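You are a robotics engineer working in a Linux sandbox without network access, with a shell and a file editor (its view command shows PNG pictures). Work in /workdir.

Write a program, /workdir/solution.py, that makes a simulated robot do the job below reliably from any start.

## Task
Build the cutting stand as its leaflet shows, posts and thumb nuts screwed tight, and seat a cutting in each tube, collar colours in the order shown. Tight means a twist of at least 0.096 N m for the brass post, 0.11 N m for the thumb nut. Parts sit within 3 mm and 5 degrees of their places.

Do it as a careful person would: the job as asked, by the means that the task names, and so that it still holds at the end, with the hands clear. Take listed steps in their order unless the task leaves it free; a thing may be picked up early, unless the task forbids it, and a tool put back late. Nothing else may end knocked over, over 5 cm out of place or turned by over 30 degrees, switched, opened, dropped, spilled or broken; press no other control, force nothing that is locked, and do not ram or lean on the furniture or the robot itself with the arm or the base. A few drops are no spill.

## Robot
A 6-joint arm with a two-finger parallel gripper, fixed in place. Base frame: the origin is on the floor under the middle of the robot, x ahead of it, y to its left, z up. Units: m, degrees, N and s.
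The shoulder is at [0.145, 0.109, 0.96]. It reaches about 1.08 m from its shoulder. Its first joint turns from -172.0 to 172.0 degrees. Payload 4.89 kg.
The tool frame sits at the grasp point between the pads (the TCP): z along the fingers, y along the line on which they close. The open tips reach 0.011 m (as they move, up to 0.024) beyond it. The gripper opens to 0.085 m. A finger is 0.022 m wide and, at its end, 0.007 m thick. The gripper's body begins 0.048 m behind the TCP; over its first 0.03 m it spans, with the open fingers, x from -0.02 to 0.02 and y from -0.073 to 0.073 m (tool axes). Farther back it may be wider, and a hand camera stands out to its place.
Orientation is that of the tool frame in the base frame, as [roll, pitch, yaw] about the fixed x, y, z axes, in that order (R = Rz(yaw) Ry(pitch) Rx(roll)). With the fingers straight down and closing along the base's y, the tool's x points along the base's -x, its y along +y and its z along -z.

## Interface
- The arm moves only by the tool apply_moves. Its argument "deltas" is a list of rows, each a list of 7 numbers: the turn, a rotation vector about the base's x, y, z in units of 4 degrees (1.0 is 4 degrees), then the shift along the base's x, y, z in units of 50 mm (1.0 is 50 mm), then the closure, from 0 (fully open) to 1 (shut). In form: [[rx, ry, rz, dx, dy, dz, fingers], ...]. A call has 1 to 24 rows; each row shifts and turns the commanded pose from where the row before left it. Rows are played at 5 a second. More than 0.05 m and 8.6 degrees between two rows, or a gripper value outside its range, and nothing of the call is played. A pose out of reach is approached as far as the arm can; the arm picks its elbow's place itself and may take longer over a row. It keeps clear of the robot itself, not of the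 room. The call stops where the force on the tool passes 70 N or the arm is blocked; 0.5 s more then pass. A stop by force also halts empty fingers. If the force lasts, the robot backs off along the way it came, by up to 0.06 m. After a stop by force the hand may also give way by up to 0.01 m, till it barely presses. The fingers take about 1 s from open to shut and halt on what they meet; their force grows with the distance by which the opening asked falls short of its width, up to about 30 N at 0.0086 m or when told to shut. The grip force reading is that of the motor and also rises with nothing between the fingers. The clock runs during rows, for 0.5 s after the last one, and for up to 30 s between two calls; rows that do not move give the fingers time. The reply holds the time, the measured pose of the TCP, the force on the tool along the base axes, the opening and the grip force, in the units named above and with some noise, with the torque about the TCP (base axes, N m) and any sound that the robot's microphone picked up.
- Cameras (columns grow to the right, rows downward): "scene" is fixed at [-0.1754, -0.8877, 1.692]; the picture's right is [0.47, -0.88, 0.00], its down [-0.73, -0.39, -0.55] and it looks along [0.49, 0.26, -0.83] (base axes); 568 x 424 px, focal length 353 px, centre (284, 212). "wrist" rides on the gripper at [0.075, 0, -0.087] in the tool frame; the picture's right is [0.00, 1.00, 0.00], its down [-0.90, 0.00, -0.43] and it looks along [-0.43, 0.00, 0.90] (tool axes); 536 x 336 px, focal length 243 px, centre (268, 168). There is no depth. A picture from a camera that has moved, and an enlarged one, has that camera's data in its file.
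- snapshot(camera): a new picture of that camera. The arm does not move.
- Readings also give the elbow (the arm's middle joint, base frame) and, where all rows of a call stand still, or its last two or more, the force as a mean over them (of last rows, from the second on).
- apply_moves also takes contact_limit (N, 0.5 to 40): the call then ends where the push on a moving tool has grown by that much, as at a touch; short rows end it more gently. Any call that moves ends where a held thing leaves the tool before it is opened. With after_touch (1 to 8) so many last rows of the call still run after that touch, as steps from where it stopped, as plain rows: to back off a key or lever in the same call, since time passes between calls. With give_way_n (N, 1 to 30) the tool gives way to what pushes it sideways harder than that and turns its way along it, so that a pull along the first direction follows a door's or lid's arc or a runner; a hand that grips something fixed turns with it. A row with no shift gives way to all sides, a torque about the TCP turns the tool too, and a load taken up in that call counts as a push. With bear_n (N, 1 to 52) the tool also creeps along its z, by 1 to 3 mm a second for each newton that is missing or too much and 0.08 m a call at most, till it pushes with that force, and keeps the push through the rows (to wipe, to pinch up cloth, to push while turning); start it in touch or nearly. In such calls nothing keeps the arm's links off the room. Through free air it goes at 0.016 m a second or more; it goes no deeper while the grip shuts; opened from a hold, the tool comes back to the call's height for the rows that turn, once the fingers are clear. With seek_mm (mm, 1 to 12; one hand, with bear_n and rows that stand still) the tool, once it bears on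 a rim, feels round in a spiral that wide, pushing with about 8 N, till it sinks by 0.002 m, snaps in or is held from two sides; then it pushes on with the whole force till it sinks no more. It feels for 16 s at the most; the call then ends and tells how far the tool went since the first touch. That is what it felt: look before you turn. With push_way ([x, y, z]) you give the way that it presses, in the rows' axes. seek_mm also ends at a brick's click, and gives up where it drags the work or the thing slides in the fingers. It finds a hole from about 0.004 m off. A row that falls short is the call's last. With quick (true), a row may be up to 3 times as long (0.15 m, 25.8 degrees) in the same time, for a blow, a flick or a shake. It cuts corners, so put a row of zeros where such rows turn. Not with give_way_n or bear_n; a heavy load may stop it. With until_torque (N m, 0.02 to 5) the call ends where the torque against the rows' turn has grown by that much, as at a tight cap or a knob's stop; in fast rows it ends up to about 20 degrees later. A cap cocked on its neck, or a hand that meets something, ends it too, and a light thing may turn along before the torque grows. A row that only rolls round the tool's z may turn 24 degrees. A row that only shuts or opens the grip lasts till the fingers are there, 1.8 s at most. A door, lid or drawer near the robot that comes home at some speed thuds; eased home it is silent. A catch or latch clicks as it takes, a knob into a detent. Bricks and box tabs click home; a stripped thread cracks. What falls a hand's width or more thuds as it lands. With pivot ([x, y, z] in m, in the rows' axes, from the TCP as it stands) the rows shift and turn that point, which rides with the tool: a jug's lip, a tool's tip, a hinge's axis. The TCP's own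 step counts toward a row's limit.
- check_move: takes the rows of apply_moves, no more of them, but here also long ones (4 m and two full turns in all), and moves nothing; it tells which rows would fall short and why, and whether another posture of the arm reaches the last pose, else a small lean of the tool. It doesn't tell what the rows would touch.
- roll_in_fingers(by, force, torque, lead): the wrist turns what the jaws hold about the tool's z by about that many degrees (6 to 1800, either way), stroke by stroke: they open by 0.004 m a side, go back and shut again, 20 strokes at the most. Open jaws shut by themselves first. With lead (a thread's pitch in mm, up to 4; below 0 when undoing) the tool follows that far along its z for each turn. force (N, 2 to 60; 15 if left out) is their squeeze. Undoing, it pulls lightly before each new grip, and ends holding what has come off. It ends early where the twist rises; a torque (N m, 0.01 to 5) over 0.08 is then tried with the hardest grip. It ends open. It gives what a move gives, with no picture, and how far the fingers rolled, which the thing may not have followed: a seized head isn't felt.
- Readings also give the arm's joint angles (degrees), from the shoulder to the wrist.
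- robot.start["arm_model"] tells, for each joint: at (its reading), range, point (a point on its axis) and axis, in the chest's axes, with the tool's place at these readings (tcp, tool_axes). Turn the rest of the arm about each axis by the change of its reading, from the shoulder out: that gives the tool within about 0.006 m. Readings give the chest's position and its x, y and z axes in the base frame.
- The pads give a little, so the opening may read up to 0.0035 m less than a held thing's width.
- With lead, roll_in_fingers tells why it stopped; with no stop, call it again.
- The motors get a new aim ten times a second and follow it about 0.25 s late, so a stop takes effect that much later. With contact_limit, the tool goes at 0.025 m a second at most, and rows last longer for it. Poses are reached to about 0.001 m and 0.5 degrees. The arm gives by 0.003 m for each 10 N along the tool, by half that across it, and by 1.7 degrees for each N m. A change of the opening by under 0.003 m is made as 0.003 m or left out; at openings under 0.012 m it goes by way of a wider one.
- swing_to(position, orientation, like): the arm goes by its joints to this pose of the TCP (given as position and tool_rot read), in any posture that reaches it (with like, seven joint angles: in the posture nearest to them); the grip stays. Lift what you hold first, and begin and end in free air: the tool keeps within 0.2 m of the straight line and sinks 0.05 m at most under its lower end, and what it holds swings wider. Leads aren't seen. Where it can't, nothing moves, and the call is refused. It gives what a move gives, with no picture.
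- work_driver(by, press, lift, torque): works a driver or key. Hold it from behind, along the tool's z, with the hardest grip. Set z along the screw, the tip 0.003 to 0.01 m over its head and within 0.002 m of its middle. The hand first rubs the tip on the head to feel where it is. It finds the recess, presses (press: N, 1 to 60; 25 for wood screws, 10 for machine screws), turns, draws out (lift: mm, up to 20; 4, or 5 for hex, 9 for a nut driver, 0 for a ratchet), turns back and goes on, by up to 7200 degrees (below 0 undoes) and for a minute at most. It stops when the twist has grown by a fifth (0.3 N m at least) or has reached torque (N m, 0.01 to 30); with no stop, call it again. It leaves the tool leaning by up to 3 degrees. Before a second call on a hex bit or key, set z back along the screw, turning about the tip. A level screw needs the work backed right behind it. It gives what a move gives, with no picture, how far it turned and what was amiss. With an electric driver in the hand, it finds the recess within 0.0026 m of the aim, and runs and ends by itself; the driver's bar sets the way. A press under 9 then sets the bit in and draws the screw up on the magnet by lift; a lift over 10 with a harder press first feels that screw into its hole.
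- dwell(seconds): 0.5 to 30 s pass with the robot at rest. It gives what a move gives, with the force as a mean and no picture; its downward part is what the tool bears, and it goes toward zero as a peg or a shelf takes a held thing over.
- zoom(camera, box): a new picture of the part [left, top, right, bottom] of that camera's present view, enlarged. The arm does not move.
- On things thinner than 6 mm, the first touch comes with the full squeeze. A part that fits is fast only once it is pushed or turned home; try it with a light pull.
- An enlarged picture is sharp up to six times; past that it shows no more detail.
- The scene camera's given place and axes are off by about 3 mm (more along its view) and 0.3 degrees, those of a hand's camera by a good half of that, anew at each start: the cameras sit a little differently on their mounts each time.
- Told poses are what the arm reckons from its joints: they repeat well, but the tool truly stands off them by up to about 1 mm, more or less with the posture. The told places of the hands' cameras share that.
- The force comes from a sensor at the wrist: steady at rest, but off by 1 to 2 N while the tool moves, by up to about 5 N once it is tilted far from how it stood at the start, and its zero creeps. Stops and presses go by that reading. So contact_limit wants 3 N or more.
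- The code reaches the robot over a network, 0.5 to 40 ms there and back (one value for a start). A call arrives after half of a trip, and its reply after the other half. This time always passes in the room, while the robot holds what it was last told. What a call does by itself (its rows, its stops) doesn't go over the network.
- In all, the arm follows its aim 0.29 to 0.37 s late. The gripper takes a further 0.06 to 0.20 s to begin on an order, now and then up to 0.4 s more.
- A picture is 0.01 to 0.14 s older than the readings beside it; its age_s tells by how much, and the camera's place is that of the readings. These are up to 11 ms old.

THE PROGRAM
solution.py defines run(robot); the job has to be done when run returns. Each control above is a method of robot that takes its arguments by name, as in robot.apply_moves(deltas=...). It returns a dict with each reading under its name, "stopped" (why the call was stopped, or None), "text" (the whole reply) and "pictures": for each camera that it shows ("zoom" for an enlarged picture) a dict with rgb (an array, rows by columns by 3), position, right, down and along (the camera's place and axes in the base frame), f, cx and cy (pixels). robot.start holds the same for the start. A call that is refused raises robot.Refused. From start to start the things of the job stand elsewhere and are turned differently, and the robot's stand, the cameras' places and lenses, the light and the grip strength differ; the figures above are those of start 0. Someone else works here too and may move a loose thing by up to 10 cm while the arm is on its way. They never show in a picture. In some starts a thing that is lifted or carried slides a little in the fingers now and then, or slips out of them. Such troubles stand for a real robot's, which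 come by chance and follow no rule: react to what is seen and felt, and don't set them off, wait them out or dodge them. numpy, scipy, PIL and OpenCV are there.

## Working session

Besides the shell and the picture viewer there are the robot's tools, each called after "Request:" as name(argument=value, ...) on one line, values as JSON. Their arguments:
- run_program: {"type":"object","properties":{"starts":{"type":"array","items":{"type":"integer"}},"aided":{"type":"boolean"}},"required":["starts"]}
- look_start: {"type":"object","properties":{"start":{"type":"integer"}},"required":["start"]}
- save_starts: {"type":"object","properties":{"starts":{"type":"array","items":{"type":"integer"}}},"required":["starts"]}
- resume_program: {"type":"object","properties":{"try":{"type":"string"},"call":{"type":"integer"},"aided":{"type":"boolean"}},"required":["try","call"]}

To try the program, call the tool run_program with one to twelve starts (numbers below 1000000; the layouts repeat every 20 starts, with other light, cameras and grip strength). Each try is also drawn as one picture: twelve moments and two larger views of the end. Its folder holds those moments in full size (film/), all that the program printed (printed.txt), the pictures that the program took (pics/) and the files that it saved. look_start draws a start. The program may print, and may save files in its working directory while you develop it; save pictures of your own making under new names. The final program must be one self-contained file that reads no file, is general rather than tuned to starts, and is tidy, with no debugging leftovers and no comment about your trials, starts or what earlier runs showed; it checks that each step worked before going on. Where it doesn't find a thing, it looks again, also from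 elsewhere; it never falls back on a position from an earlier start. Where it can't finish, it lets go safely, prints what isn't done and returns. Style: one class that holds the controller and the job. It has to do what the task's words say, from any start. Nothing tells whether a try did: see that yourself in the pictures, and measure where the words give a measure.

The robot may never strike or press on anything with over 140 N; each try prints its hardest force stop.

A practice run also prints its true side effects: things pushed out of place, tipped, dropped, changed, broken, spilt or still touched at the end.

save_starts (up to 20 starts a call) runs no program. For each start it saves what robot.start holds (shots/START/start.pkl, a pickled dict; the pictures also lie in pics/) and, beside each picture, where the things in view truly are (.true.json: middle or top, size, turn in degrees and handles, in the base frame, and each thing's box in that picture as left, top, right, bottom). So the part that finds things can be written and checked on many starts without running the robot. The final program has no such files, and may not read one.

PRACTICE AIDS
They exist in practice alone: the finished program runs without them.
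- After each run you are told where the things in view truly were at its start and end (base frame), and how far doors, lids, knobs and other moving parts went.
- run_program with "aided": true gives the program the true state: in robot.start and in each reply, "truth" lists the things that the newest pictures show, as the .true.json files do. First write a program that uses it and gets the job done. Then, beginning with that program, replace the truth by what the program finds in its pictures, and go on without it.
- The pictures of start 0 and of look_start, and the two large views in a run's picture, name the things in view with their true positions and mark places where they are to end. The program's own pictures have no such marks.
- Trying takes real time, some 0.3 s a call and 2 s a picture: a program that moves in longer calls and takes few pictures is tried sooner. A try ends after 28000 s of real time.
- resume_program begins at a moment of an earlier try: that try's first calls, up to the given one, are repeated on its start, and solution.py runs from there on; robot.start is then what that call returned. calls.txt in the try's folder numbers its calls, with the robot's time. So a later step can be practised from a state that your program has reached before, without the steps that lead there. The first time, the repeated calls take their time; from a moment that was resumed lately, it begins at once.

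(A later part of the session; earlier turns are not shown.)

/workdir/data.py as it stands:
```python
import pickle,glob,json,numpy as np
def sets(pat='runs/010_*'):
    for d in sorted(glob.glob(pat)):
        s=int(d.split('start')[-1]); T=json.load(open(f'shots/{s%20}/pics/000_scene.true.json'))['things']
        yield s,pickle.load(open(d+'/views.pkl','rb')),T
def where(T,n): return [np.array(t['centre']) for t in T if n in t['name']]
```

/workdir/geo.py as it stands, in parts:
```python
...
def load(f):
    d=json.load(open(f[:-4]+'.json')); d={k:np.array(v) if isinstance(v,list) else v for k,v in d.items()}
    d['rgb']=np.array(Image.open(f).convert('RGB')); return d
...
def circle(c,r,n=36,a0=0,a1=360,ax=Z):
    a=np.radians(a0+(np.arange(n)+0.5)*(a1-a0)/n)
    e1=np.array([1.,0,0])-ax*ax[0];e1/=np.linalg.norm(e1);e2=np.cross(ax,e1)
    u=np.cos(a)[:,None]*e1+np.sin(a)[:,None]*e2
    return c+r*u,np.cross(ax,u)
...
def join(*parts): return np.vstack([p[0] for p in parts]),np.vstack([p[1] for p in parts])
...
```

View /workdir/view/a.png

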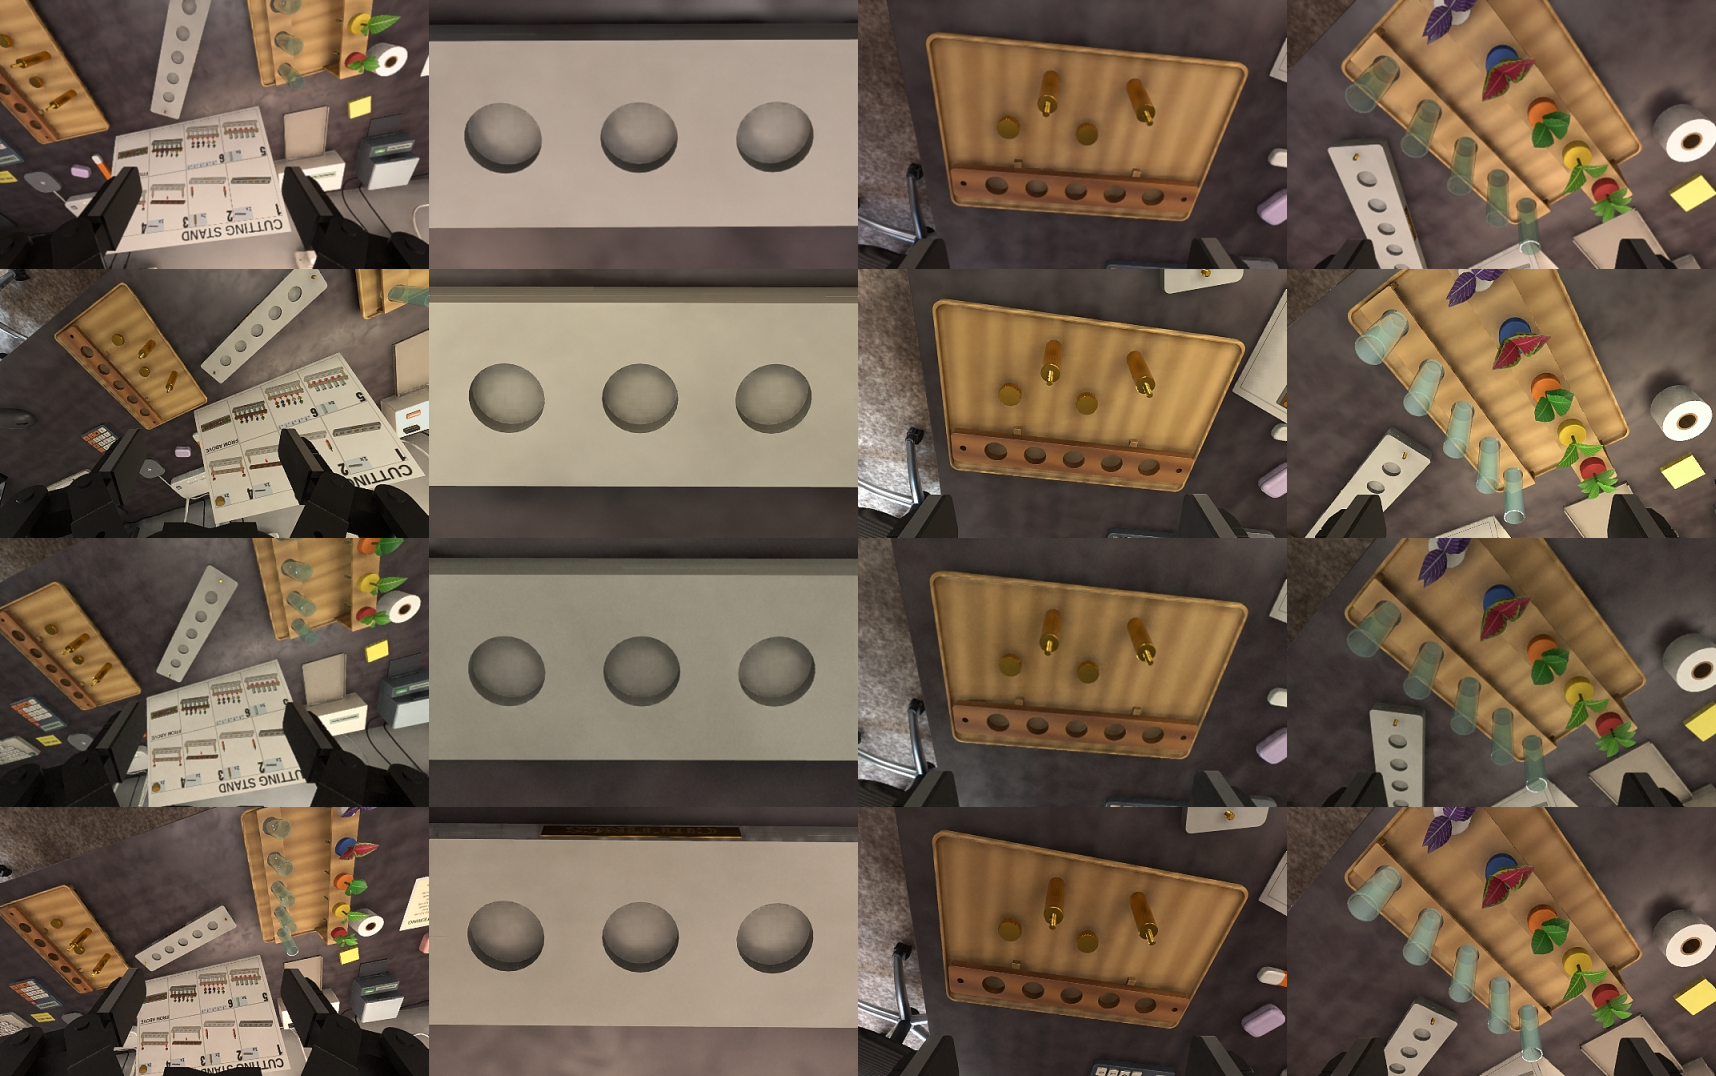

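```bash
cd /workdir && cat mont.py && python3 mont.py view/a.png 3 shots/{0,3,5,14,15,19}/pics/000_scene.png && ls runs/009_start16/pics | grep png | head -80 | tr '\n' ' '
```

```text
import sys
from PIL import Image
out=sys.argv[1];n=int(sys.argv[2]);fs=sys.argv[3:]
ims=[Image.open(f).convert('RGB') for f in fs]
w=max(i.width for i in ims);h=max(i.height for i in ims)
M=Image.new('RGB',(w*n,h*((len(ims)+n-1)//n)))
for k,i in enumerate(ims):M.paste(i,((k%n)*w,(k//n)*h))
M.save(out)
063_zoom.png 066_zoom.png 068_zoom.png 070_zoom.png 072_zoom.png 074_zoom.png 085_zoom.png 087_zoom.png 091_zoom.png 092_zoom.png 093_scene.png 094_zoom.png 096_zoom.png 098_zoom.png 101_zoom.png 105_zoom.png 110_zoom.png 113_zoom.png 116_zoom.png 119_zoom.png 122_zoom.png 125_zoom.png 127_zoom.png 129_zoom.png 131_zoom.png 133_zoom.png 139_zoom.png 148_zoom.png 151_zoom.png 154_zoom.png 157_zoom.png 160_zoom.png 170_zoom.png 174_zoom.png 176_zoom.png 181_zoom.png 188_zoom.png 196_zoom.png 199_zoom.png 202_zoom.png 207_zoom.png 211_zoom.png 215_zoom.png 218_zoom.png 227_zoom.png 229_zoom.png 236_zoom.png 237_scene.png 238_zoom.png 240_zoom.png 243_zoom.png 249_zoom.png 251_zoom.png 258_zoom.png 259_scene.png 260_zoom.png 262_zoom.png 265_zoom.png 271_zoom.png 273_zoom.png 280_zoom.png 281_scene.png 282_zoom.png 284_zoom.png 287_zoom.png 288_scene.png 289_zoom.png 
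```

View /workdir/view/a.png

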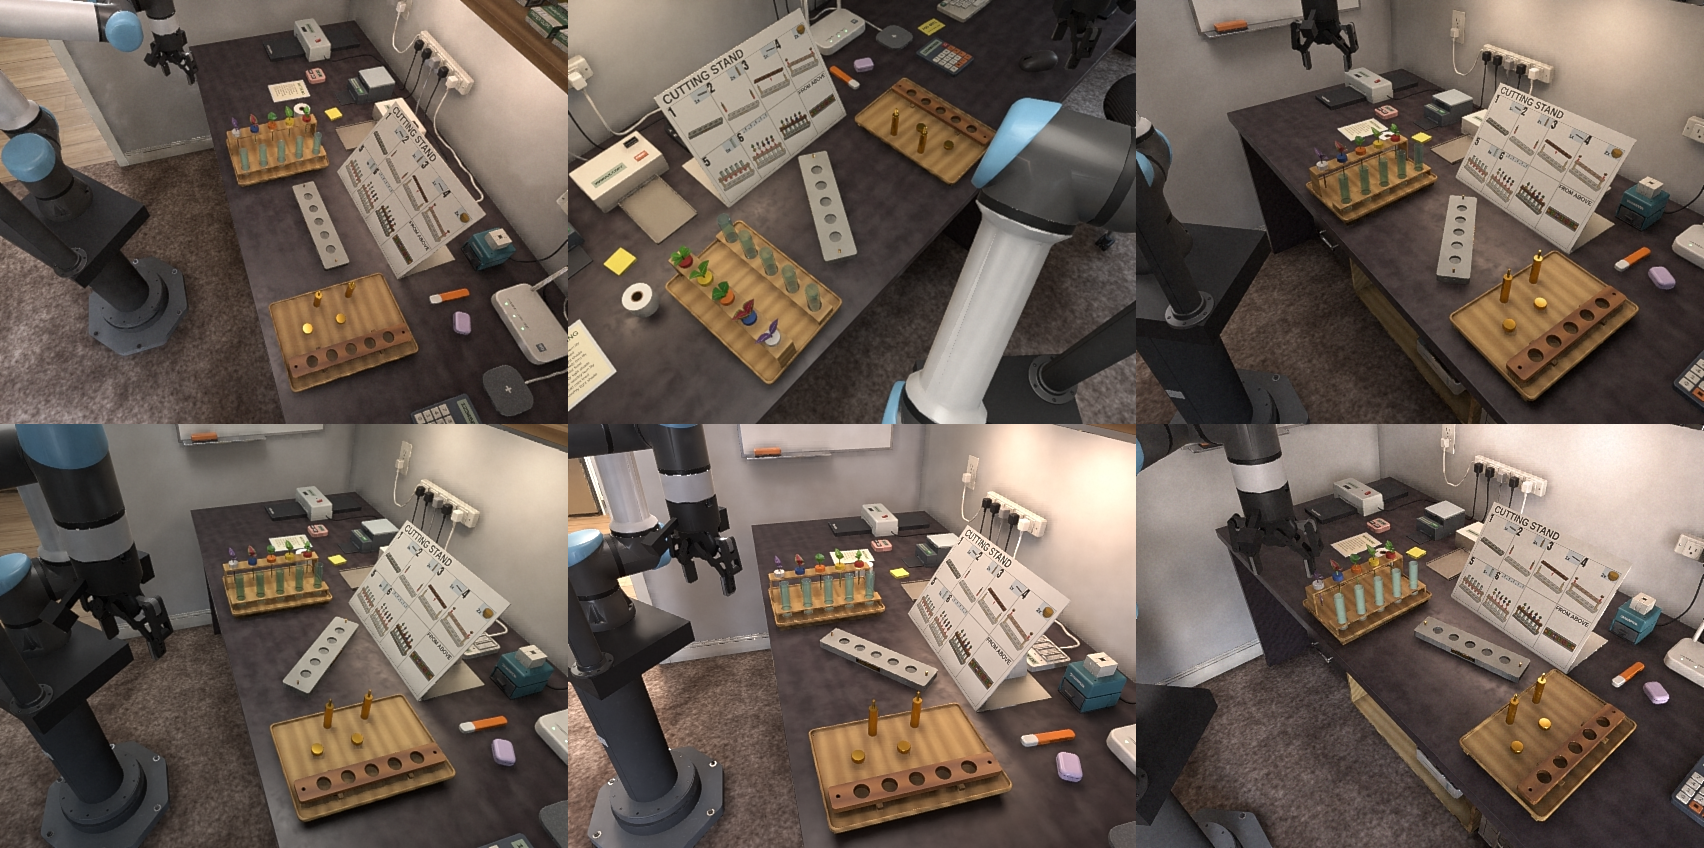

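```bash
cd /workdir && P=runs/009_start16/pics; python3 mont.py view/a.png 3 $P/{087,091,092,101,105,110,181,188,251,258,265,289}_zoom.png
```

```text
(no output)
```

View /workdir/view/a.png

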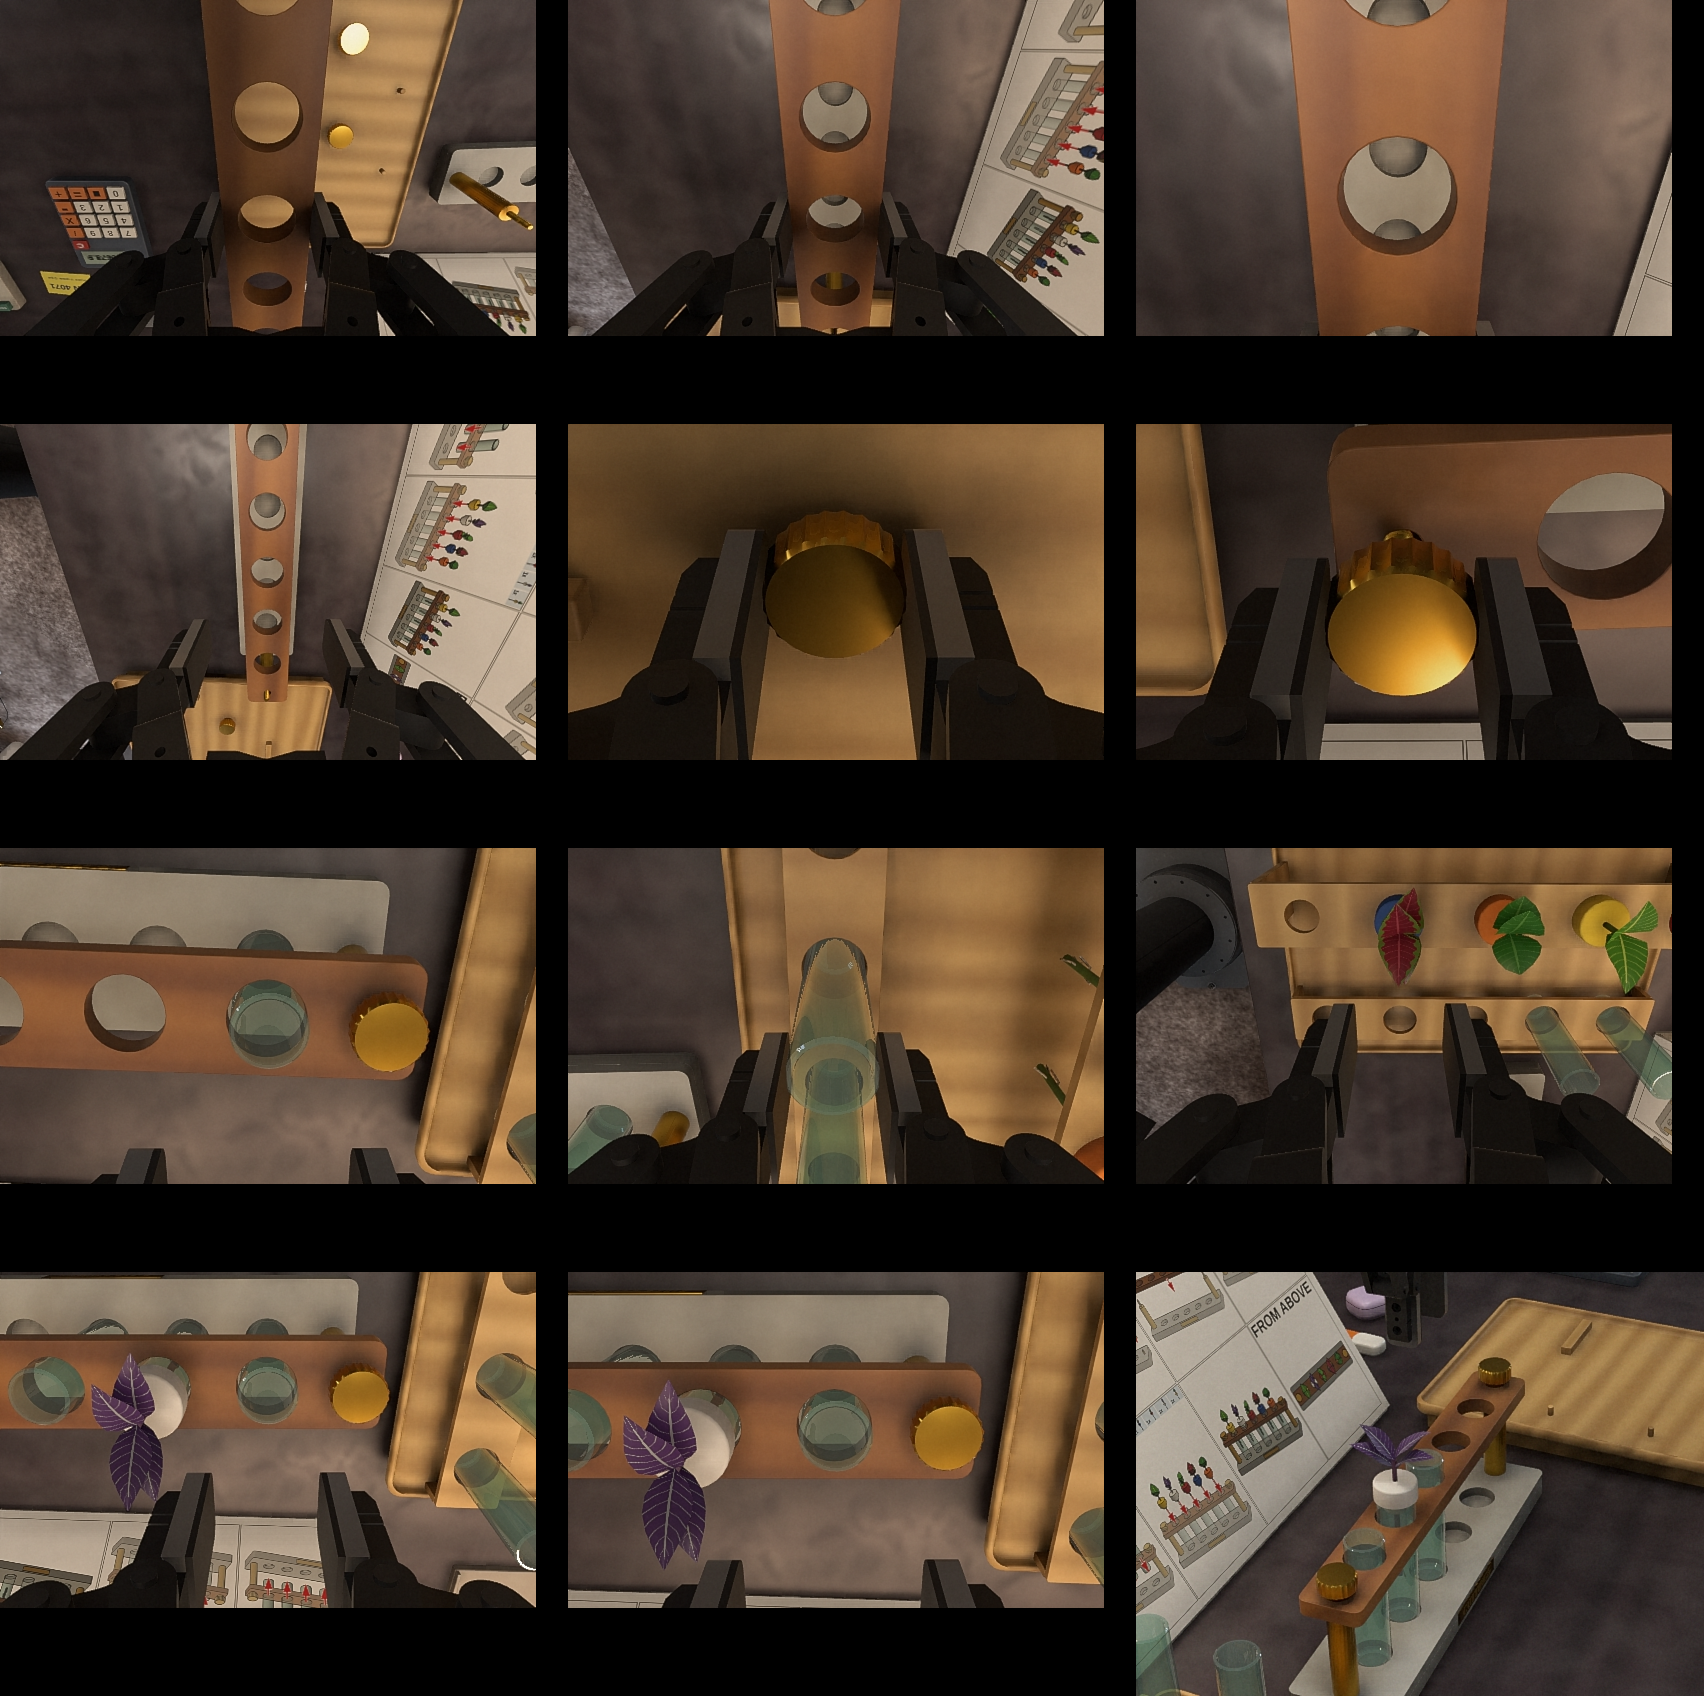

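```bash
cd /workdir && cat > vis.py <<'EOF'
from collections import namedtuple
from itertools import permutations, product

import cv2
import numpy as np
from scipy.ndimage import map_coordinates, maximum_filter
from scipy.optimize import least_squares
from scipy.spatial.transform import Rotation

UP = np.array([0.0, 0.0, 1.0])
TABLE = 0.75

def unit(v):
    return v / (np.linalg.norm(v, axis=-1, keepdims=True) + 1e-12)


def spin(axis, degrees):
    return Rotation.from_euler(axis, degrees, degrees=True).as_matrix()


def bearing(v):
    return float(np.degrees(np.arctan2(v[1], v[0])))


def wrap(degrees):
    return (degrees + 180) % 360 - 180


class Pose(namedtuple("Pose", "p R")):
    """A place and an orientation."""

    def at(self, *point):
        return self.p + self.R @ np.array(point, float)

    def times(self, other):
        return Pose(self.at(*other.p), self.R @ other.R)

    def inverse(self):
        return Pose(-self.R.T @ self.p, self.R.T)

    def raised(self, height):
        return Pose(self.p + height * UP, self.R)

    @property
    def yaw(self):
        return bearing(self.R[:, 0])


def arc(radius, z, start=-180, end=180, x=0.0, count=16):
    a = np.radians(start + (np.arange(count) + 0.5) * (end - start) / count)
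    c, s, o = np.cos(a), np.sin(a), np.zeros(count)
    return np.c_[x + radius * c, radius * s, z + o, -s, c, o]


def stroke(a, b, count):
    a, b = np.array(a, float), np.array(b, float)
    along = (np.arange(count)[:, None] + 0.5) / count
    return np.c_[a + along * (b - a), np.tile(unit(b - a), (count, 1))]


def flanks(radius, low, high, count):
    return np.vstack([stroke((0, y, low), (0, y, high), count) for y in (-radius, radius)])


def slab(length, width):
    x, y, m = length / 2, width / 2, 0.008
    return np.vstack([arc(0.0143, 0, x=k * 0.05) for k in range(-2, 3)]
                     + [stroke((m - x, s * y, 0), (x - m, s * y, 0), 24) for s in (-1, 1)]
                     + [stroke((s * x, m - y, 0), (s * x, y - m, 0), 8) for s in (-1, 1)])


Shape = namedtuple("Shape", "edges round")
BASE = Shape(slab(0.31, 0.075), False)
RAIL = Shape(slab(0.31, 0.044), False)
HOLE = Shape(arc(0.0143, 0), False)
POST = Shape(np.vstack([flanks(0.009, 0.004, 0.066, 14), arc(0.009, 0, -70, 70, count=8),
                        arc(0.009, 0.07, -140, 140, count=12), flanks(0.003, 0.076, 0.089, 4)]), True)
NUT = Shape(np.vstack([arc(0.012, 0.016, count=24), arc(0.013, 0.005, -80, 80, count=10)]), True)
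TUBE = Shape(np.vstack([flanks(0.0135, 0.035, 0.1, 12), arc(0.0135, 0.105, count=24)]), True)
COLLAR = Shape(np.vstack([flanks(0.015, 0.001, 0.012, 3), arc(0.015, 0, -85, 85, count=14),
                          arc(0.015, 0.013, count=24)]), True)


def outline(shape, places, turn, eye):
    """Edge points and their directions for a shape at one or many places, as seen from eye."""
    places = np.asarray(places)[..., None, :]
    if not shape.round:
        points = places + shape.edges[:, :3] @ turn.T
        return points, np.broadcast_to(shape.edges[:, 3:] @ turn.T, points.shape)
    axis = turn[:, 2]
    side = unit(np.cross(axis, eye - places))
    front = np.cross(side, axis)
    e = shape.edges[..., None]
    return (places + e[:, 0] * front + e[:, 1] * side + e[:, 2] * axis,
            e[:, 3] * front + e[:, 4] * side + e[:, 5] * axis)


def fingertip(width):
    return float(np.interp(width, [0.03, 0.045, 0.06, 0.085], [0.024, 0.022, 0.019, 0.011]))


class View:
    """A picture with its camera."""

    def __init__(self, picture, error, hand=None, width=0.0):
        self.rgb = picture["rgb"]
        self.tone = np.sqrt(self.rgb.astype(np.float32) + 4)
        self.smooth = cv2.GaussianBlur(self.tone, (0, 0), 0.8)
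        u, _, vt = np.linalg.svd([picture["right"], picture["down"], picture["along"]])
        self.told = Pose(np.array(picture["position"], float), (u @ vt).T)
        self.f, self.centre = picture["f"], np.array([picture["cx"], picture["cy"]]) - 0.5
        self.correct(error)
        self.clear = np.zeros(self.rgb.shape[:2], np.uint8)
        self.clear[3:-3, 3:-3] = 1
        if hand is not None:
            self.hide_fingers(hand, width)

    def correct(self, error):
        self.eye = self.told.at(*error[:3])
        self.axes = self.told.R @ Rotation.from_rotvec(error[3:]).as_matrix()

    def hide_fingers(self, hand, width):
        y, z = width / 2 - 0.0005, fingertip(width) + 0.002
        solids = [[(0.012, y, z), (0.012, y + 0.014, z), (0.016, y, -0.048), (0.016, y + 0.03, z - 0.036)],
                  [(0.02, y, z - 0.044), (0.016, y + 0.032, z - 0.032), (0.02, y, -0.07), (0.02, 0.085, -0.062)],
                  [(0.022, 0, -0.047), (0.022, 0.04, -0.047), (0.035, 0, -0.07)]]
        for solid, side in product(solids, (-1, 1)):
            corners = [hand.at(s * a, side * b, c) for a, b, c in solid for s in (-1, 1)]
            pixels = np.clip(self.project(np.array(corners)), -2e4, 2e4)
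            cv2.fillConvexPoly(self.clear, cv2.convexHull(pixels.astype(np.int32)), 0)

    def project(self, points):
        q = (points - self.eye) @ self.axes
        return self.centre + self.f * q[..., :2] / np.maximum(q[..., 2:], 1e-3)

    def normals(self, points, tangents, pixels):
        return unit(self.project(points + 1e-4 * tangents) - pixels)[..., ::-1] * [1, -1]

    def hit(self, pixels, point, normal=UP):
        rays = np.concatenate([(pixels - self.centre) / self.f, np.ones_like(pixels[..., :1])], -1) @ self.axes.T
        return self.eye + rays * (((point - self.eye) @ normal) / (rays @ normal))[..., None]

    def sample(self, image, pixels):
        grid = np.clip(pixels, -9, 9999).astype(np.float32).reshape(-1, pixels.shape[-2], 2)
        values = cv2.remap(image, grid, None, cv2.INTER_LINEAR)
        return values.reshape(pixels.shape[:-1] + image.shape[2:])

    def shows(self, pixels):
        return self.sample(self.clear, pixels) > 0

    def scale(self, point):
        """Pixels to the metre at this point."""
        return self.f / np.linalg.norm(point - self.eye)

    def grain(self, blur):
        """The direction of the picture's edges at twice its angle, of length 1 for a clear edge."""
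        tone = cv2.GaussianBlur(self.tone, (0, 0), blur)
        gy, gx = np.gradient(tone, axis=(0, 1))
        xx, yy, xy = (gx * gx).sum(2), (gy * gy).sum(2), (gx * gy).sum(2)
        return np.dstack([xx - yy, 2 * xy]) / (xx + yy + (0.2 / blur) ** 2)[..., None]

    def edges_near(self, points, tangents, reach):
        """The strongest edge across each outline point: its pixel, normal and weight."""
        pixels = self.project(points)
        normals = self.normals(points, tangents, pixels)
        span = max(2.0, reach * self.scale(points.mean(0)))
        steps = np.arange(-np.ceil(span) - 1, np.ceil(span) + 1.1, 0.5)
        line = pixels[:, None] + steps[:, None] * normals[:, None]
        sideways = normals[:, None, ::-1] * [1, -1]
        profile = np.mean([self.sample(self.smooth, line + k * sideways) for k in (-1.5, 0, 1.5)], 0)
        rise, steps = np.linalg.norm(profile[:, 2:] - profile[:, :-2], axis=2), steps[1:-1]
        peaks = np.zeros_like(rise, bool)
        peaks[:, 1:-1] = (rise[:, 1:-1] >= rise[:, 2:]) & (rise[:, 1:-1] > rise[:, :-2])
        best = np.clip(np.argmax(rise * peaks * np.exp(-0.5 * (steps / span) ** 2), 1), 1, len(steps) - 2)
        a, b, c = (rise[np.arange(len(points)), best + k] for k in (-1, 0, 1))
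        offset = steps[best] + 0.25 * np.clip((a - c) / np.minimum(a - 2 * b + c, -1e-6), -2, 2)
        found = pixels + offset[:, None] * normals
        usable = self.shows(pixels) & self.shows(found) & (b > 0.12) & (b >= np.maximum(a, c))
        return found, normals, usable * np.minimum(b / 0.5, 1)


def likeness(views, shape, places, turn, blur):
    """How well the shape's outline lies on edges in the views (at most 1), for each of the places."""
    total, seen = np.zeros(len(places)), np.zeros(len(places))
    for view in views:
        middle = places + turn @ shape.edges[:, :3].mean(0)
        height, width = view.clear.shape
        inside = np.flatnonzero((np.abs(view.project(middle) / [width, height] - 0.5) < 0.7).all(1))
        if not len(inside):
            continue
        grain = view.grain(max(0.7, blur * view.scale(middle[inside].mean(0))))
        for batch in np.array_split(inside, 1 + len(inside) // 4000):
            points, tangents = outline(shape, places[batch], turn, view.eye)
            pixels = view.project(points)
            n, g, shown = view.normals(points, tangents, pixels), view.sample(grain, pixels), view.shows(pixels)
            match = g[..., 0] * (n[..., 0] ** 2 - n[..., 1] ** 2) + g[..., 1] * 2 * n[..., 0] * n[..., 1]
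            total[batch] += (match * shown).mean(1)
            seen[batch] += shown.mean(1)
    return total / np.maximum(seen, 0.4 * min(len(views), 3))


def floor_grid(centre, radius, step):
    offsets = np.arange(-round(radius / step), round(radius / step) + 1) * step
    x, y = np.meshgrid(offsets, offsets, indexing="ij")
    return centre + np.dstack([x, y, 0 * x])


def summits(scores, spacing, count):
    tops = np.argwhere((scores == maximum_filter(scores, 2 * spacing + 1)) & (scores > 0))
    return [tuple(i) for i in sorted(tops, key=lambda i: -scores[tuple(i)])[:count]]


def fit(views, shape, pose, slack, reaches=(0.003, 0.0015, 0.0008, 0.0005)):
    """Move the pose, within slack (m and rad, along its own axes), till the outline lies on edges."""
    slack = np.array(slack, float)
    free = np.flatnonzero(slack)

    def moved(x):
        change = np.zeros(6)
        change[free] = x * slack[free]
        return pose.times(Pose(change[:3], Rotation.from_rotvec(change[3:]).as_matrix()))

    x = np.zeros(len(free))
    for reach in reaches:
        found = [v.edges_near(*outline(shape, *moved(x), v.eye), reach) for v in views]

        def misfit(y):
            trial = moved(y)
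            return np.concatenate([((v.project(outline(shape, *trial, v.eye)[0]) - q) * n).sum(1) * w
                                   for v, (q, n, w) in zip(views, found)] + [0.5 * y])

        x = least_squares(misfit, x, loss="cauchy", f_scale=max(0.5, 600 * reach), max_nfev=12).x
    return moved(x)


def find_slabs(views, shape, centre, radius, count=3, step=0.003):
    """The likeliest level poses of a slab with five holes, the best first."""
    grid = floor_grid(centre, radius, step)
    holes = likeness(views, HOLE, grid.reshape(-1, 3), np.eye(3), step / 2).reshape(grid.shape[:2])
    yaws = np.arange(0, 180, 1.5)
    rows = np.array([sum(cv2.warpAffine(holes, np.c_[np.eye(2), k * 0.05 / step * spin("z", yaw)[1::-1, 0]],
                                        holes.shape) for k in range(-2, 3)) for yaw in yaws])
    poses = [fit(views, shape, Pose(grid[i], spin("z", yaws[rows[:, i[0], i[1]].argmax()])),
                 (0.01, 0.01, 0.003, 0, 0, 0.05), (0.005, 0.003, 0.0015))
             for i in summits(rows.max(0), 8, count + 2)]
    rated = [(likeness(views, shape, q.p[None], q.R, 0.001)[0], q) for q in poses]
    return sorted(rated, key=lambda item: -item[0])[:count]
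EOF
cat > dv.py <<'EOF'
from vis import *
from data import *
from geo import grid as montage
import time
np.set_printoptions(precision=4,suppress=True,linewidth=170)
def mk(item,err=np.zeros(6)):
    tag,pic,tr,d=item
    return View(pic,err,Pose(np.array(d['p']),Rotation.from_euler('xyz',d['r'],degrees=True).as_matrix()),d['w'])
def draw(v,shape=None,poses=(),scale=1,mask=False,col=(0,255,0)):
    im=v.rgb.copy()
    if mask: im[v.clear==0]=im[v.clear==0]//2+np.array([0,0,100],np.uint8)
    im=cv2.resize(im,None,fx=scale,fy=scale,interpolation=cv2.INTER_CUBIC)
    for q in poses:
        s=shape
        if not isinstance(q,Pose): s,q=q
        for u in v.project(outline(s,*q,v.eye)[0]):
            if np.all(np.abs(u)<5000):cv2.circle(im,tuple(int(a) for a in ((u+0.5)*scale-0.5)*16),12,col,-1,cv2.LINE_AA,4)
    return im
EOF
cat > t1.py <<'EOF'
from dv import *
ims=[]
for s,V,T in sets():
    vs=[mk(i) for i in V if i[0]=='over']
    sc=pickle.load(open(f'shots/{s%20}/start.pkl','rb'))['pictures']['scene']
    sv=View(sc,np.zeros(6));F=sv.hit(sv.centre,UP*TABLE)
    t=time.time()
    for sh,z,n in ((BASE,.772,'base'),(RAIL,.794,'rail')):
        r=find_slabs(vs,sh,F*[1,1,0]+UP*z,0.6)
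        print(s,n,[(round(a,2),(q.p-where(T,n)[0]).round(4).tolist()) for a,q in r],round(time.time()-t,1))
    ims.append(draw(vs[0],mask=True))
montage(ims[:6],3,'view/a.png')
EOF
python3 t1.py
```

```text
21 base [(np.float64(0.95), [0.0012, -0.0037, 0.0009]), (np.float64(0.83), [-0.0206, 0.0413, 0.0007]), (np.float64(0.8), [-0.0425, 0.0864, 0.0005])] 1.0
21 rail [(np.float64(0.8), [0.0001, -0.0033, 0.0027]), (np.float64(0.58), [-0.0356, 0.0319, 0.0021]), (np.float64(0.55), [0.0355, -0.0393, 0.002])] 1.9
23 base [(np.float64(0.88), [-0.0014, 0.0025, 0.0078]), (np.float64(0.81), [-0.0122, 0.0513, 0.0078]), (np.float64(0.66), [0.0094, -0.0463, 0.0077])] 0.8
23 rail [(np.float64(0.8), [-0.0009, 0.0027, 0.0084]), (np.float64(0.66), [-0.0363, 0.0378, 0.0087]), (np.float64(0.59), [0.0348, -0.033, 0.0082])] 1.7
25 base [(np.float64(0.94), [-0.0002, 0.0024, 0.0043]), (np.float64(0.73), [0.0499, 0.0018, 0.0041]), (np.float64(0.71), [-0.0501, 0.0028, 0.0043])] 0.8
25 rail [(np.float64(0.75), [0.0007, 0.0027, 0.0041]), (np.float64(0.6), [-0.0344, 0.0385, 0.0047]), (np.float64(0.57), [0.0363, -0.0334, 0.0031])] 1.7
27 base [(np.float64(0.94), [0.0011, -0.0018, 0.0024]), (np.float64(0.73), [-0.0367, -0.0347, 0.002]), (np.float64(0.71), [0.039, 0.0308, 0.0023])] 0.8
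27 rail [(np.float64(0.8), [0.0002, -0.0049, 0.0011]), (np.float64(0.67), [-0.0354, 0.0303, 0.0007]), (np.float64(0.59), [0.0357, -0.0405, 0.001])] 1.6
30 base [(np.float64(0.87), [-0.0006, 0.0, -0.0002]), (np.float64(0.68), [0.023, 0.0442, -0.0006]), (np.float64(0.65), [-0.0239, -0.0442, -0.0009])] 0.9
30 rail [(np.float64(0.8), [-0.0006, 0.0005, 0.0018]), (np.float64(0.6), [-0.0359, 0.0368, 0.003]), (np.float64(0.53), [0.0347, -0.0348, 0.0019])] 1.7
35 base [(np.float64(0.94), [-0.0022, 0.0026, 0.0066]), (np.float64(0.76), [0.002, 0.0525, 0.0067]), (np.float64(0.69), [-0.0063, -0.0471, 0.0067])] 0.9
35 rail [(np.float64(0.82), [-0.0008, 0.0038, 0.0087]), (np.float64(0.66), [-0.0358, 0.0404, 0.0101]), (np.float64(0.61), [0.0349, -0.0303, 0.0094])] 1.7
39 base [(np.float64(0.92), [-0.0022, -0.0012, 0.0014]), (np.float64(0.75), [-0.0267, -0.0452, 0.0012]), (np.float64(0.68), [0.0222, 0.0424, 0.0012])] 0.9
39 rail [(np.float64(0.84), [-0.0028, 0.0012, 0.005]), (np.float64(0.68), [0.0325, -0.0333, 0.0056]), (np.float64(0.67), [-0.0377, 0.0382, 0.0064])] 1.8
46 base [(np.float64(0.93), [0.0003, -0.004, -0.0]), (np.float64(0.73), [0.0415, 0.0244, -0.0005]), (np.float64(0.67), [-0.2896, -0.2242, 0.0181])] 0.9
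46 rail [(np.float64(0.82), [-0.0005, -0.0035, 0.0008]), (np.float64(0.68), [0.0351, -0.0403, -0.0006]), (np.float64(0.6), [-0.0356, 0.0342, 0.0036])] 1.8
```

View /workdir/view/a.png

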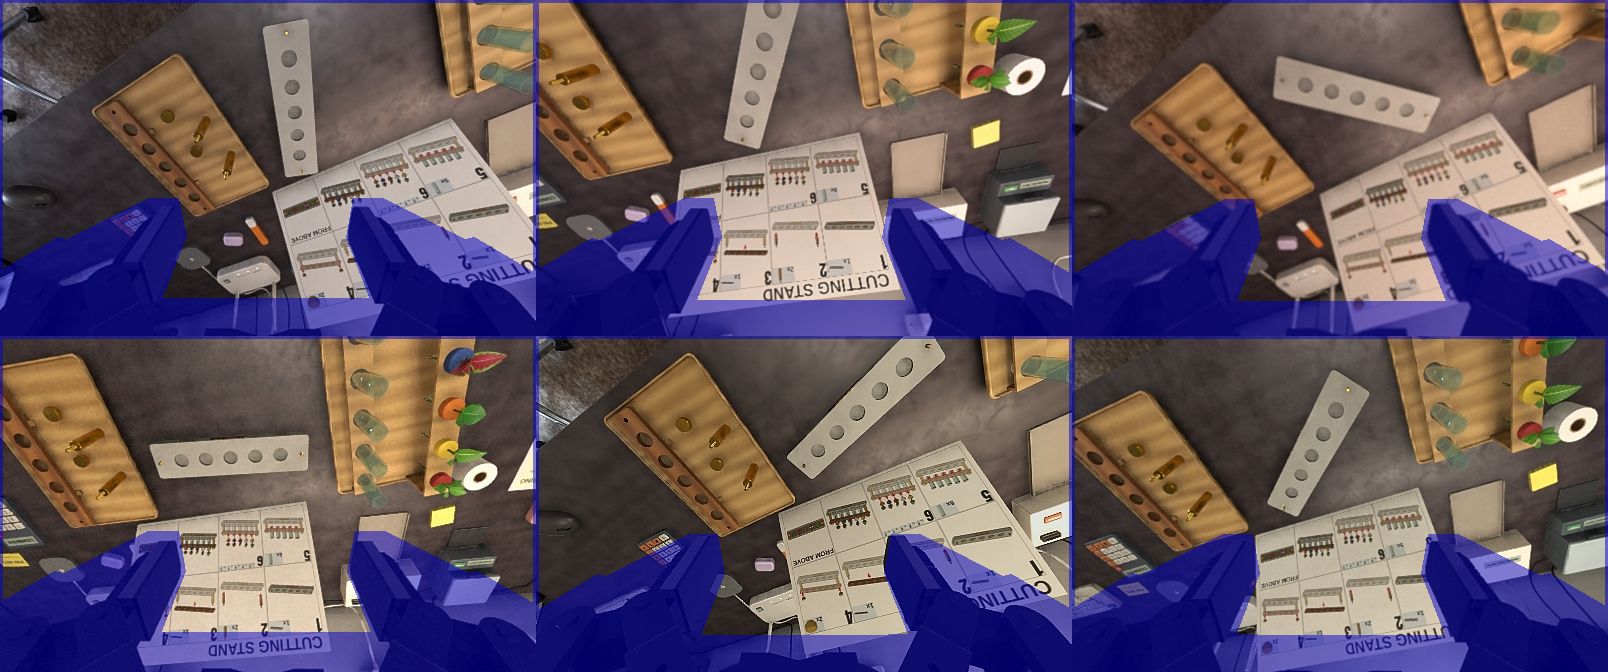

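```bash
cd /workdir && python3 - <<'EOF'
s=open('vis.py').read()
s=s.replace("[(0.022, 0, -0.047), (0.022, 0.04, -0.047), (0.035, 0, -0.07)]]","[(0.022, 0, -0.055), (0.022, 0.04, -0.055), (0.035, 0, -0.07)]]")
s=s.replace("""    def correct(self, error):
""","""    def correct(self, error):
        self.error = error
""")
a=s.index("def fit(");b=s.index("def find_slabs")
s=s[:a]+'''def fit(views, shape, pose, slack, reaches=(0.003, 0.0015, 0.0008, 0.0005), mount=(0,) * 6):
    """Move the pose till the outline lies on edges.

    slack is the expected error along and about the pose's axes (m, rad). mount is the same for the
    camera's seat, and the views are left corrected by what is found for it.
    """
    slack = np.r_[slack, mount]
    free, error = np.flatnonzero(slack), views[0].error

    def moved(x):
        change = np.zeros(12)
        change[free] = x * slack[free]
        for view in views if any(mount) else ():
            view.correct(error + change[6:])
        return pose.times(Pose(change[:3], Rotation.from_rotvec(change[3:6]).as_matrix()))

    x = np.zeros(len(free))
    for reach in reaches:
        now = moved(x)
        found = [v.edges_near(*outline(shape, *now, v.eye), reach) for v in views]

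        def misfit(y):
            trial = moved(y)
            return np.concatenate([((v.project(outline(shape, *trial, v.eye)[0]) - q) * n).sum(1) * w
                                   for v, (q, n, w) in zip(views, found)] + [0.5 * y])

        x = least_squares(misfit, x, loss="cauchy", f_scale=max(0.5, 600 * reach), max_nfev=12).x
    return moved(x)


'''+s[b:]
s+='''

def find_upright(views, shape, centre, radius, count, step=0.002):
    """The likeliest places of an upright round part, the best first."""
    grid = floor_grid(centre, radius, step)
    scores = likeness(views, shape, grid.reshape(-1, 3), np.eye(3), step / 2).reshape(grid.shape[:2])
    poses = [fit(views, shape, Pose(grid[i], np.eye(3)), (0.003, 0.003, 0.001, 0, 0, 0), (step, step / 2, 0.0006))
             for i in summits(scores, int(0.012 / step), count + 2)]
    rated = [(likeness(views, shape, q.p[None], q.R, 0.0006)[0], q) for q in poses]
    return sorted(rated, key=lambda item: -item[0])[:count]
'''
open('vis.py','w').write(s)
EOF
cat > t2.py <<'EOF'
from dv import *
E={}
for s,V,T in sets():
    vs=[mk(i) for i in V if i[0]=='over']
    b=where(T,'base')[0]*[1,1,0]+UP*.772
    q=find_slabs(vs,BASE,b,0.2)[0][1]
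    t=time.time()
    bs=[mk(i) for i in V if i[0] in('base',)]
    q=fit(bs,BASE,q,(.005,.005,.005,0,0,.02),(.006,.004,.002,.001,.0006),(.002,)*3+(.004,)*3)
    err=bs[0].error;E[s]=err
    print(s,len(bs),'err',err*1000,'d',(q.p-b)*1000,round(wrap(2*(q.yaw-T[0]['yaw']))/2,2),round(time.time()-t,1))
    bs=[mk(i) for i in V if i[0] in('base','over')]
    q=fit(bs,BASE,q,(.005,.005,.005,0,0,.02),(.006,.004,.002,.001,.0006),(.002,)*3+(.004,)*3)
    err=bs[0].error;E[s]=err
    print(s,len(bs),'err',err*1000,'d',(q.p-b)*1000,round(wrap(2*(q.yaw-T[0]['yaw']))/2,2),round(time.time()-t,1))
    for tag,sh,z,n,k in (('rtray',POST,.774,'post',2),('rtray',NUT,.774,'nut',2),('ctray',TUBE,.774,'glass',5),('ctray',COLLAR,.849,'cutting',5)):
        vs=[mk(i,err) for i in V if i[0]==tag];W=np.array(where(T,n));t=time.time()
        r=find_upright(vs,sh,W.mean(0)*[1,1,0]+UP*z,0.25,k+2)
        def d(q):
            e=q.p[:2]-W[:,:2];e=e[np.linalg.norm(e,axis=1).argmin()]*1000
            return f'({e[0]:.1f},{e[1]:.1f},{(q.p[2]-z)*1000:.1f})' if np.abs(e).max()<8 else 'X'
        print('   ',n,' '.join(f'{a:.2f}{d(q)}' for a,q in r),round(time.time()-t,1))
pickle.dump(E,open('errs.pkl','wb'))
EOF
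python3 t2.py
```

```text
21 5 err [ 1.053  -0.9741 -1.862   1.5576 -0.6655 -1.1051] d [ 0.299  -0.0501 -1.1185] -0.12 0.1
21 8 err [ 1.0895 -0.1591 -1.9975  3.6398 -0.9048 -0.6462] d [ 0.2901 -0.0553 -0.8705] -0.15 0.1
    post 0.81(-0.1,-0.2,0.0) 0.80(-0.6,0.7,0.0) 0.32X 0.30X 0.9
    nut 0.75(0.1,0.7,-0.6) 0.72(0.5,-0.1,-1.1) 0.53X 0.49X 0.7
    glass 0.65(-0.0,-0.0,-2.2) 0.63(-0.1,0.2,-2.0) 0.63(0.4,-0.6,-1.8) 0.59(0.7,0.2,-2.1) 0.50(0.4,-0.5,-1.7) 0.42X 0.36X 0.9
    cutting 0.76(-0.3,-1.2,-1.7) 0.68(-0.3,-1.3,-1.7) 0.67(-2.1,-2.3,-1.5) 0.66(-0.3,-0.9,-2.9) 0.54(-0.1,-1.5,-1.4) 0.37X 0.33X 0.9
23 5 err [ 1.4701 -0.9096  5.358  -0.2607 -0.9682  5.9056] d [ 1.3549  1.4611 -1.902 ] 0.24 0.1
23 8 err [ 1.1368 -0.1379  4.6918  1.1745  0.6452  4.1271] d [ 1.3686  1.5071 -1.5613] 0.36 0.1
    post 0.81(2.1,1.8,0.0) 0.76(1.4,2.1,0.2) 0.34X 0.31X 0.9
    nut 0.80(1.4,1.2,-1.6) 0.77(2.2,2.0,-1.4) 0.63X 0.49X 0.7
    glass 0.64(1.7,1.4,-3.5) 0.62(0.5,1.1,-3.3) 0.59(1.0,1.5,-4.0) 0.58(1.1,1.1,-3.4) 0.49(-0.4,-0.1,-0.4) 0.41X 0.38X 0.9
    cutting 0.74(1.0,1.2,-3.3) 0.69(0.4,1.3,-3.6) 0.68(1.7,0.5,-3.6) 0.66(-0.4,-0.2,-2.9) 0.54(0.1,1.4,-2.1) 0.39X 0.35X 0.9
25 5 err [-1.5579  0.5646  2.4994  2.4686  0.4303  2.2103] d [-0.9095  1.1119 -2.3046] 0.36 0.1
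25 8 err [-1.4344  0.5024  2.4092  2.1814  0.1229  2.0619] d [-0.9401  1.1426 -2.4241] 0.36 0.2
    post 0.77(-1.3,1.2,-0.5) 0.74(-0.6,0.5,-1.5) 0.38X 0.34X 0.9
    nut 0.77(-0.5,0.4,-3.2) 0.73(-1.1,0.9,-3.6) 0.65X 0.54X 0.7
    glass 0.60(-0.4,0.3,-3.6) 0.58(-1.8,1.1,-3.3) 0.58(-0.4,1.2,-3.4) 0.56(-0.6,0.8,-3.2) 0.51(-0.8,1.4,-3.3) 0.35X 0.32X 0.9
    cutting 0.73(-1.8,-0.3,-2.8) 0.66(-1.5,-0.3,-2.9) 0.62(-1.6,-0.8,-3.2) 0.60(-2.8,-1.9,-1.9) 0.50(-1.8,-0.5,-0.9) 0.37X 0.30X 0.9
27 5 err [ -1.6206  -0.7427   3.6471   3.1642  12.9974 -17.4806] d [ 0.8791 -0.6917 -3.902 ] 0.95 0.1
27 8 err [ 1.1652  0.2939  2.3736  4.4668 -1.1383 -0.5779] d [ 0.705  -0.7052 -3.19  ] -0.26 0.2
    post 0.82(0.5,-1.0,-1.0) 0.80(0.8,-0.5,-0.7) 0.29X 0.29X 0.9
    nut 0.76(0.6,-0.2,-1.4) 0.75(1.2,-1.2,-2.0) 0.65X 0.48X 0.6
    glass 0.69(1.0,-0.8,-4.8) 0.63(1.8,-1.4,-4.4) 0.59(1.8,-0.6,-4.8) 0.58(0.8,-1.1,-4.9) 0.55(1.6,-0.6,-4.3) 0.33X 0.32X 0.9
    cutting 0.77(1.5,-1.0,-3.7) 0.63(-0.2,-2.7,-3.7) 0.63(1.6,-1.3,-3.5) 0.57(-0.7,-1.1,-3.1) 0.55(1.0,-1.4,-3.7) 0.36X 0.35X 0.9
30 5 err [ 0.8409  1.3037 -1.64   -0.2217  2.2206 -0.3611] d [ 0.0798  0.5722 -1.6038] 0.17 0.1
30 8 err [ 2.0475  1.9741 -1.8549  1.3097 -2.5912  3.1559] d [ 0.0362  0.571  -1.4091] -0.12 0.1
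    post 0.81(-0.1,-0.3,-0.8) 0.76(0.2,-0.2,-0.7) 0.36X 0.32X 0.9
    nut 0.77(-0.2,-0.5,-1.2) 0.76(0.5,0.0,-1.9) 0.47X 0.47X 0.7
    glass 0.71(0.7,1.2,-2.4) 0.64(0.9,-0.2,-2.0) 0.62(0.2,0.8,-2.7) 0.60(0.6,0.4,-3.2) 0.56(0.4,0.3,-2.5) 0.29X 0.29X 0.9
    cutting 0.76(-0.5,0.6,-1.1) 0.66(-2.0,-1.3,-1.1) 0.64(0.1,0.2,-1.3) 0.58(-0.8,0.6,-2.4) 0.56(-0.5,-0.1,-1.2) 0.37X 0.35X 0.9
35 5 err [-0.3441 -0.4021  2.7216 -1.1906  1.5613 -2.7498] d [-0.812   1.0133 -1.588 ] 0.4 0.1
35 8 err [-0.625   0.2468  2.673   0.5918  2.0487 -1.1645] d [-0.8535  0.9965 -1.5824] 0.32 0.1
    post 0.80(-0.7,0.3,-0.9) 0.78(-1.4,0.1,-1.1) 0.34X 0.29X 0.9
    nut 0.77(-0.5,0.1,-1.8) 0.75X 0.69(-1.1,0.4,-2.3) 0.49X 0.7
    glass 0.67(-0.3,-0.2,-2.5) 0.63(-0.3,0.2,-2.8) 0.61(-0.4,0.1,-2.7) 0.56(-0.7,1.0,-2.2) 0.52(-0.5,0.6,-2.5) 0.43X 0.38X 0.9
    cutting 0.74(-0.8,0.1,-1.7) 0.72(-1.5,-0.5,-2.0) 0.68(-0.8,0.5,-1.6) 0.59(-2.7,-2.2,-1.4) 0.50(-1.6,-0.5,-0.7) 0.37X 0.35X 0.9
39 3 err [ 0.3077  0.7794  0.8851 -0.7931  2.0315 -5.6456] d [-0.9006 -0.8744 -1.435 ] 0.29 0.0
39 6 err [-0.9041  2.246  -1.3101  0.2312  3.6205  1.7179] d [-1.0814 -0.8017  0.1254] -0.1 0.1
    post 0.82(-0.1,-0.4,1.2) 0.81(-0.8,-0.7,0.9) 0.32X 0.30X 0.9
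    nut 0.71(-0.1,-1.1,1.2) 0.65(-0.1,-1.3,1.1) 0.47X 0.41X 0.6
    glass 0.68(-0.8,-1.2,-1.7) 0.63(-0.5,-1.2,-1.7) 0.60(-0.3,-2.6,-1.9) 0.58(1.1,-2.6,-0.7) 0.52(0.9,-2.8,-2.1) 0.42X 0.38X 0.9
    cutting 0.74(-0.1,-1.9,-0.8) 0.67(-1.0,-1.9,-0.8) 0.67(0.5,-3.1,-1.2) 0.63(-1.6,-3.8,-0.4) 0.51(-0.8,-1.9,-0.4) 0.38X 0.33X 0.9
46 5 err [-0.7819 -0.2291 -2.2817  1.5198  1.9595 -2.0662] d [-0.5081 -1.5262 -1.32  ] -0.2 0.1
46 8 err [-1.0598 -1.037  -2.4013 -0.7721  1.5523  1.8943] d [-0.5599 -1.5356 -1.5828] -0.42 0.2
    post 0.83(0.2,-0.9,-0.8) 0.79(-0.4,-1.2,-0.4) 0.35X 0.31X 0.9
    nut 0.78(-0.2,-0.6,-1.4) 0.77(0.1,-1.4,-2.1) 0.48X 0.47X 0.7
    glass 0.62(-0.1,-1.0,-3.1) 0.61(0.1,-1.7,-2.1) 0.59(0.3,-1.3,-2.9) 0.57(0.7,-1.4,-2.5) 0.50(-1.1,-3.0,-1.0) 0.45X 0.43X 1.0
    cutting 0.74(-0.4,-1.9,-2.0) 0.66(0.1,-2.1,-1.6) 0.66(-1.8,-3.5,-2.0) 0.61(-0.7,-1.7,-2.4) 0.53(-0.2,-2.2,-1.8) 0.36X 0.35X 0.9
```

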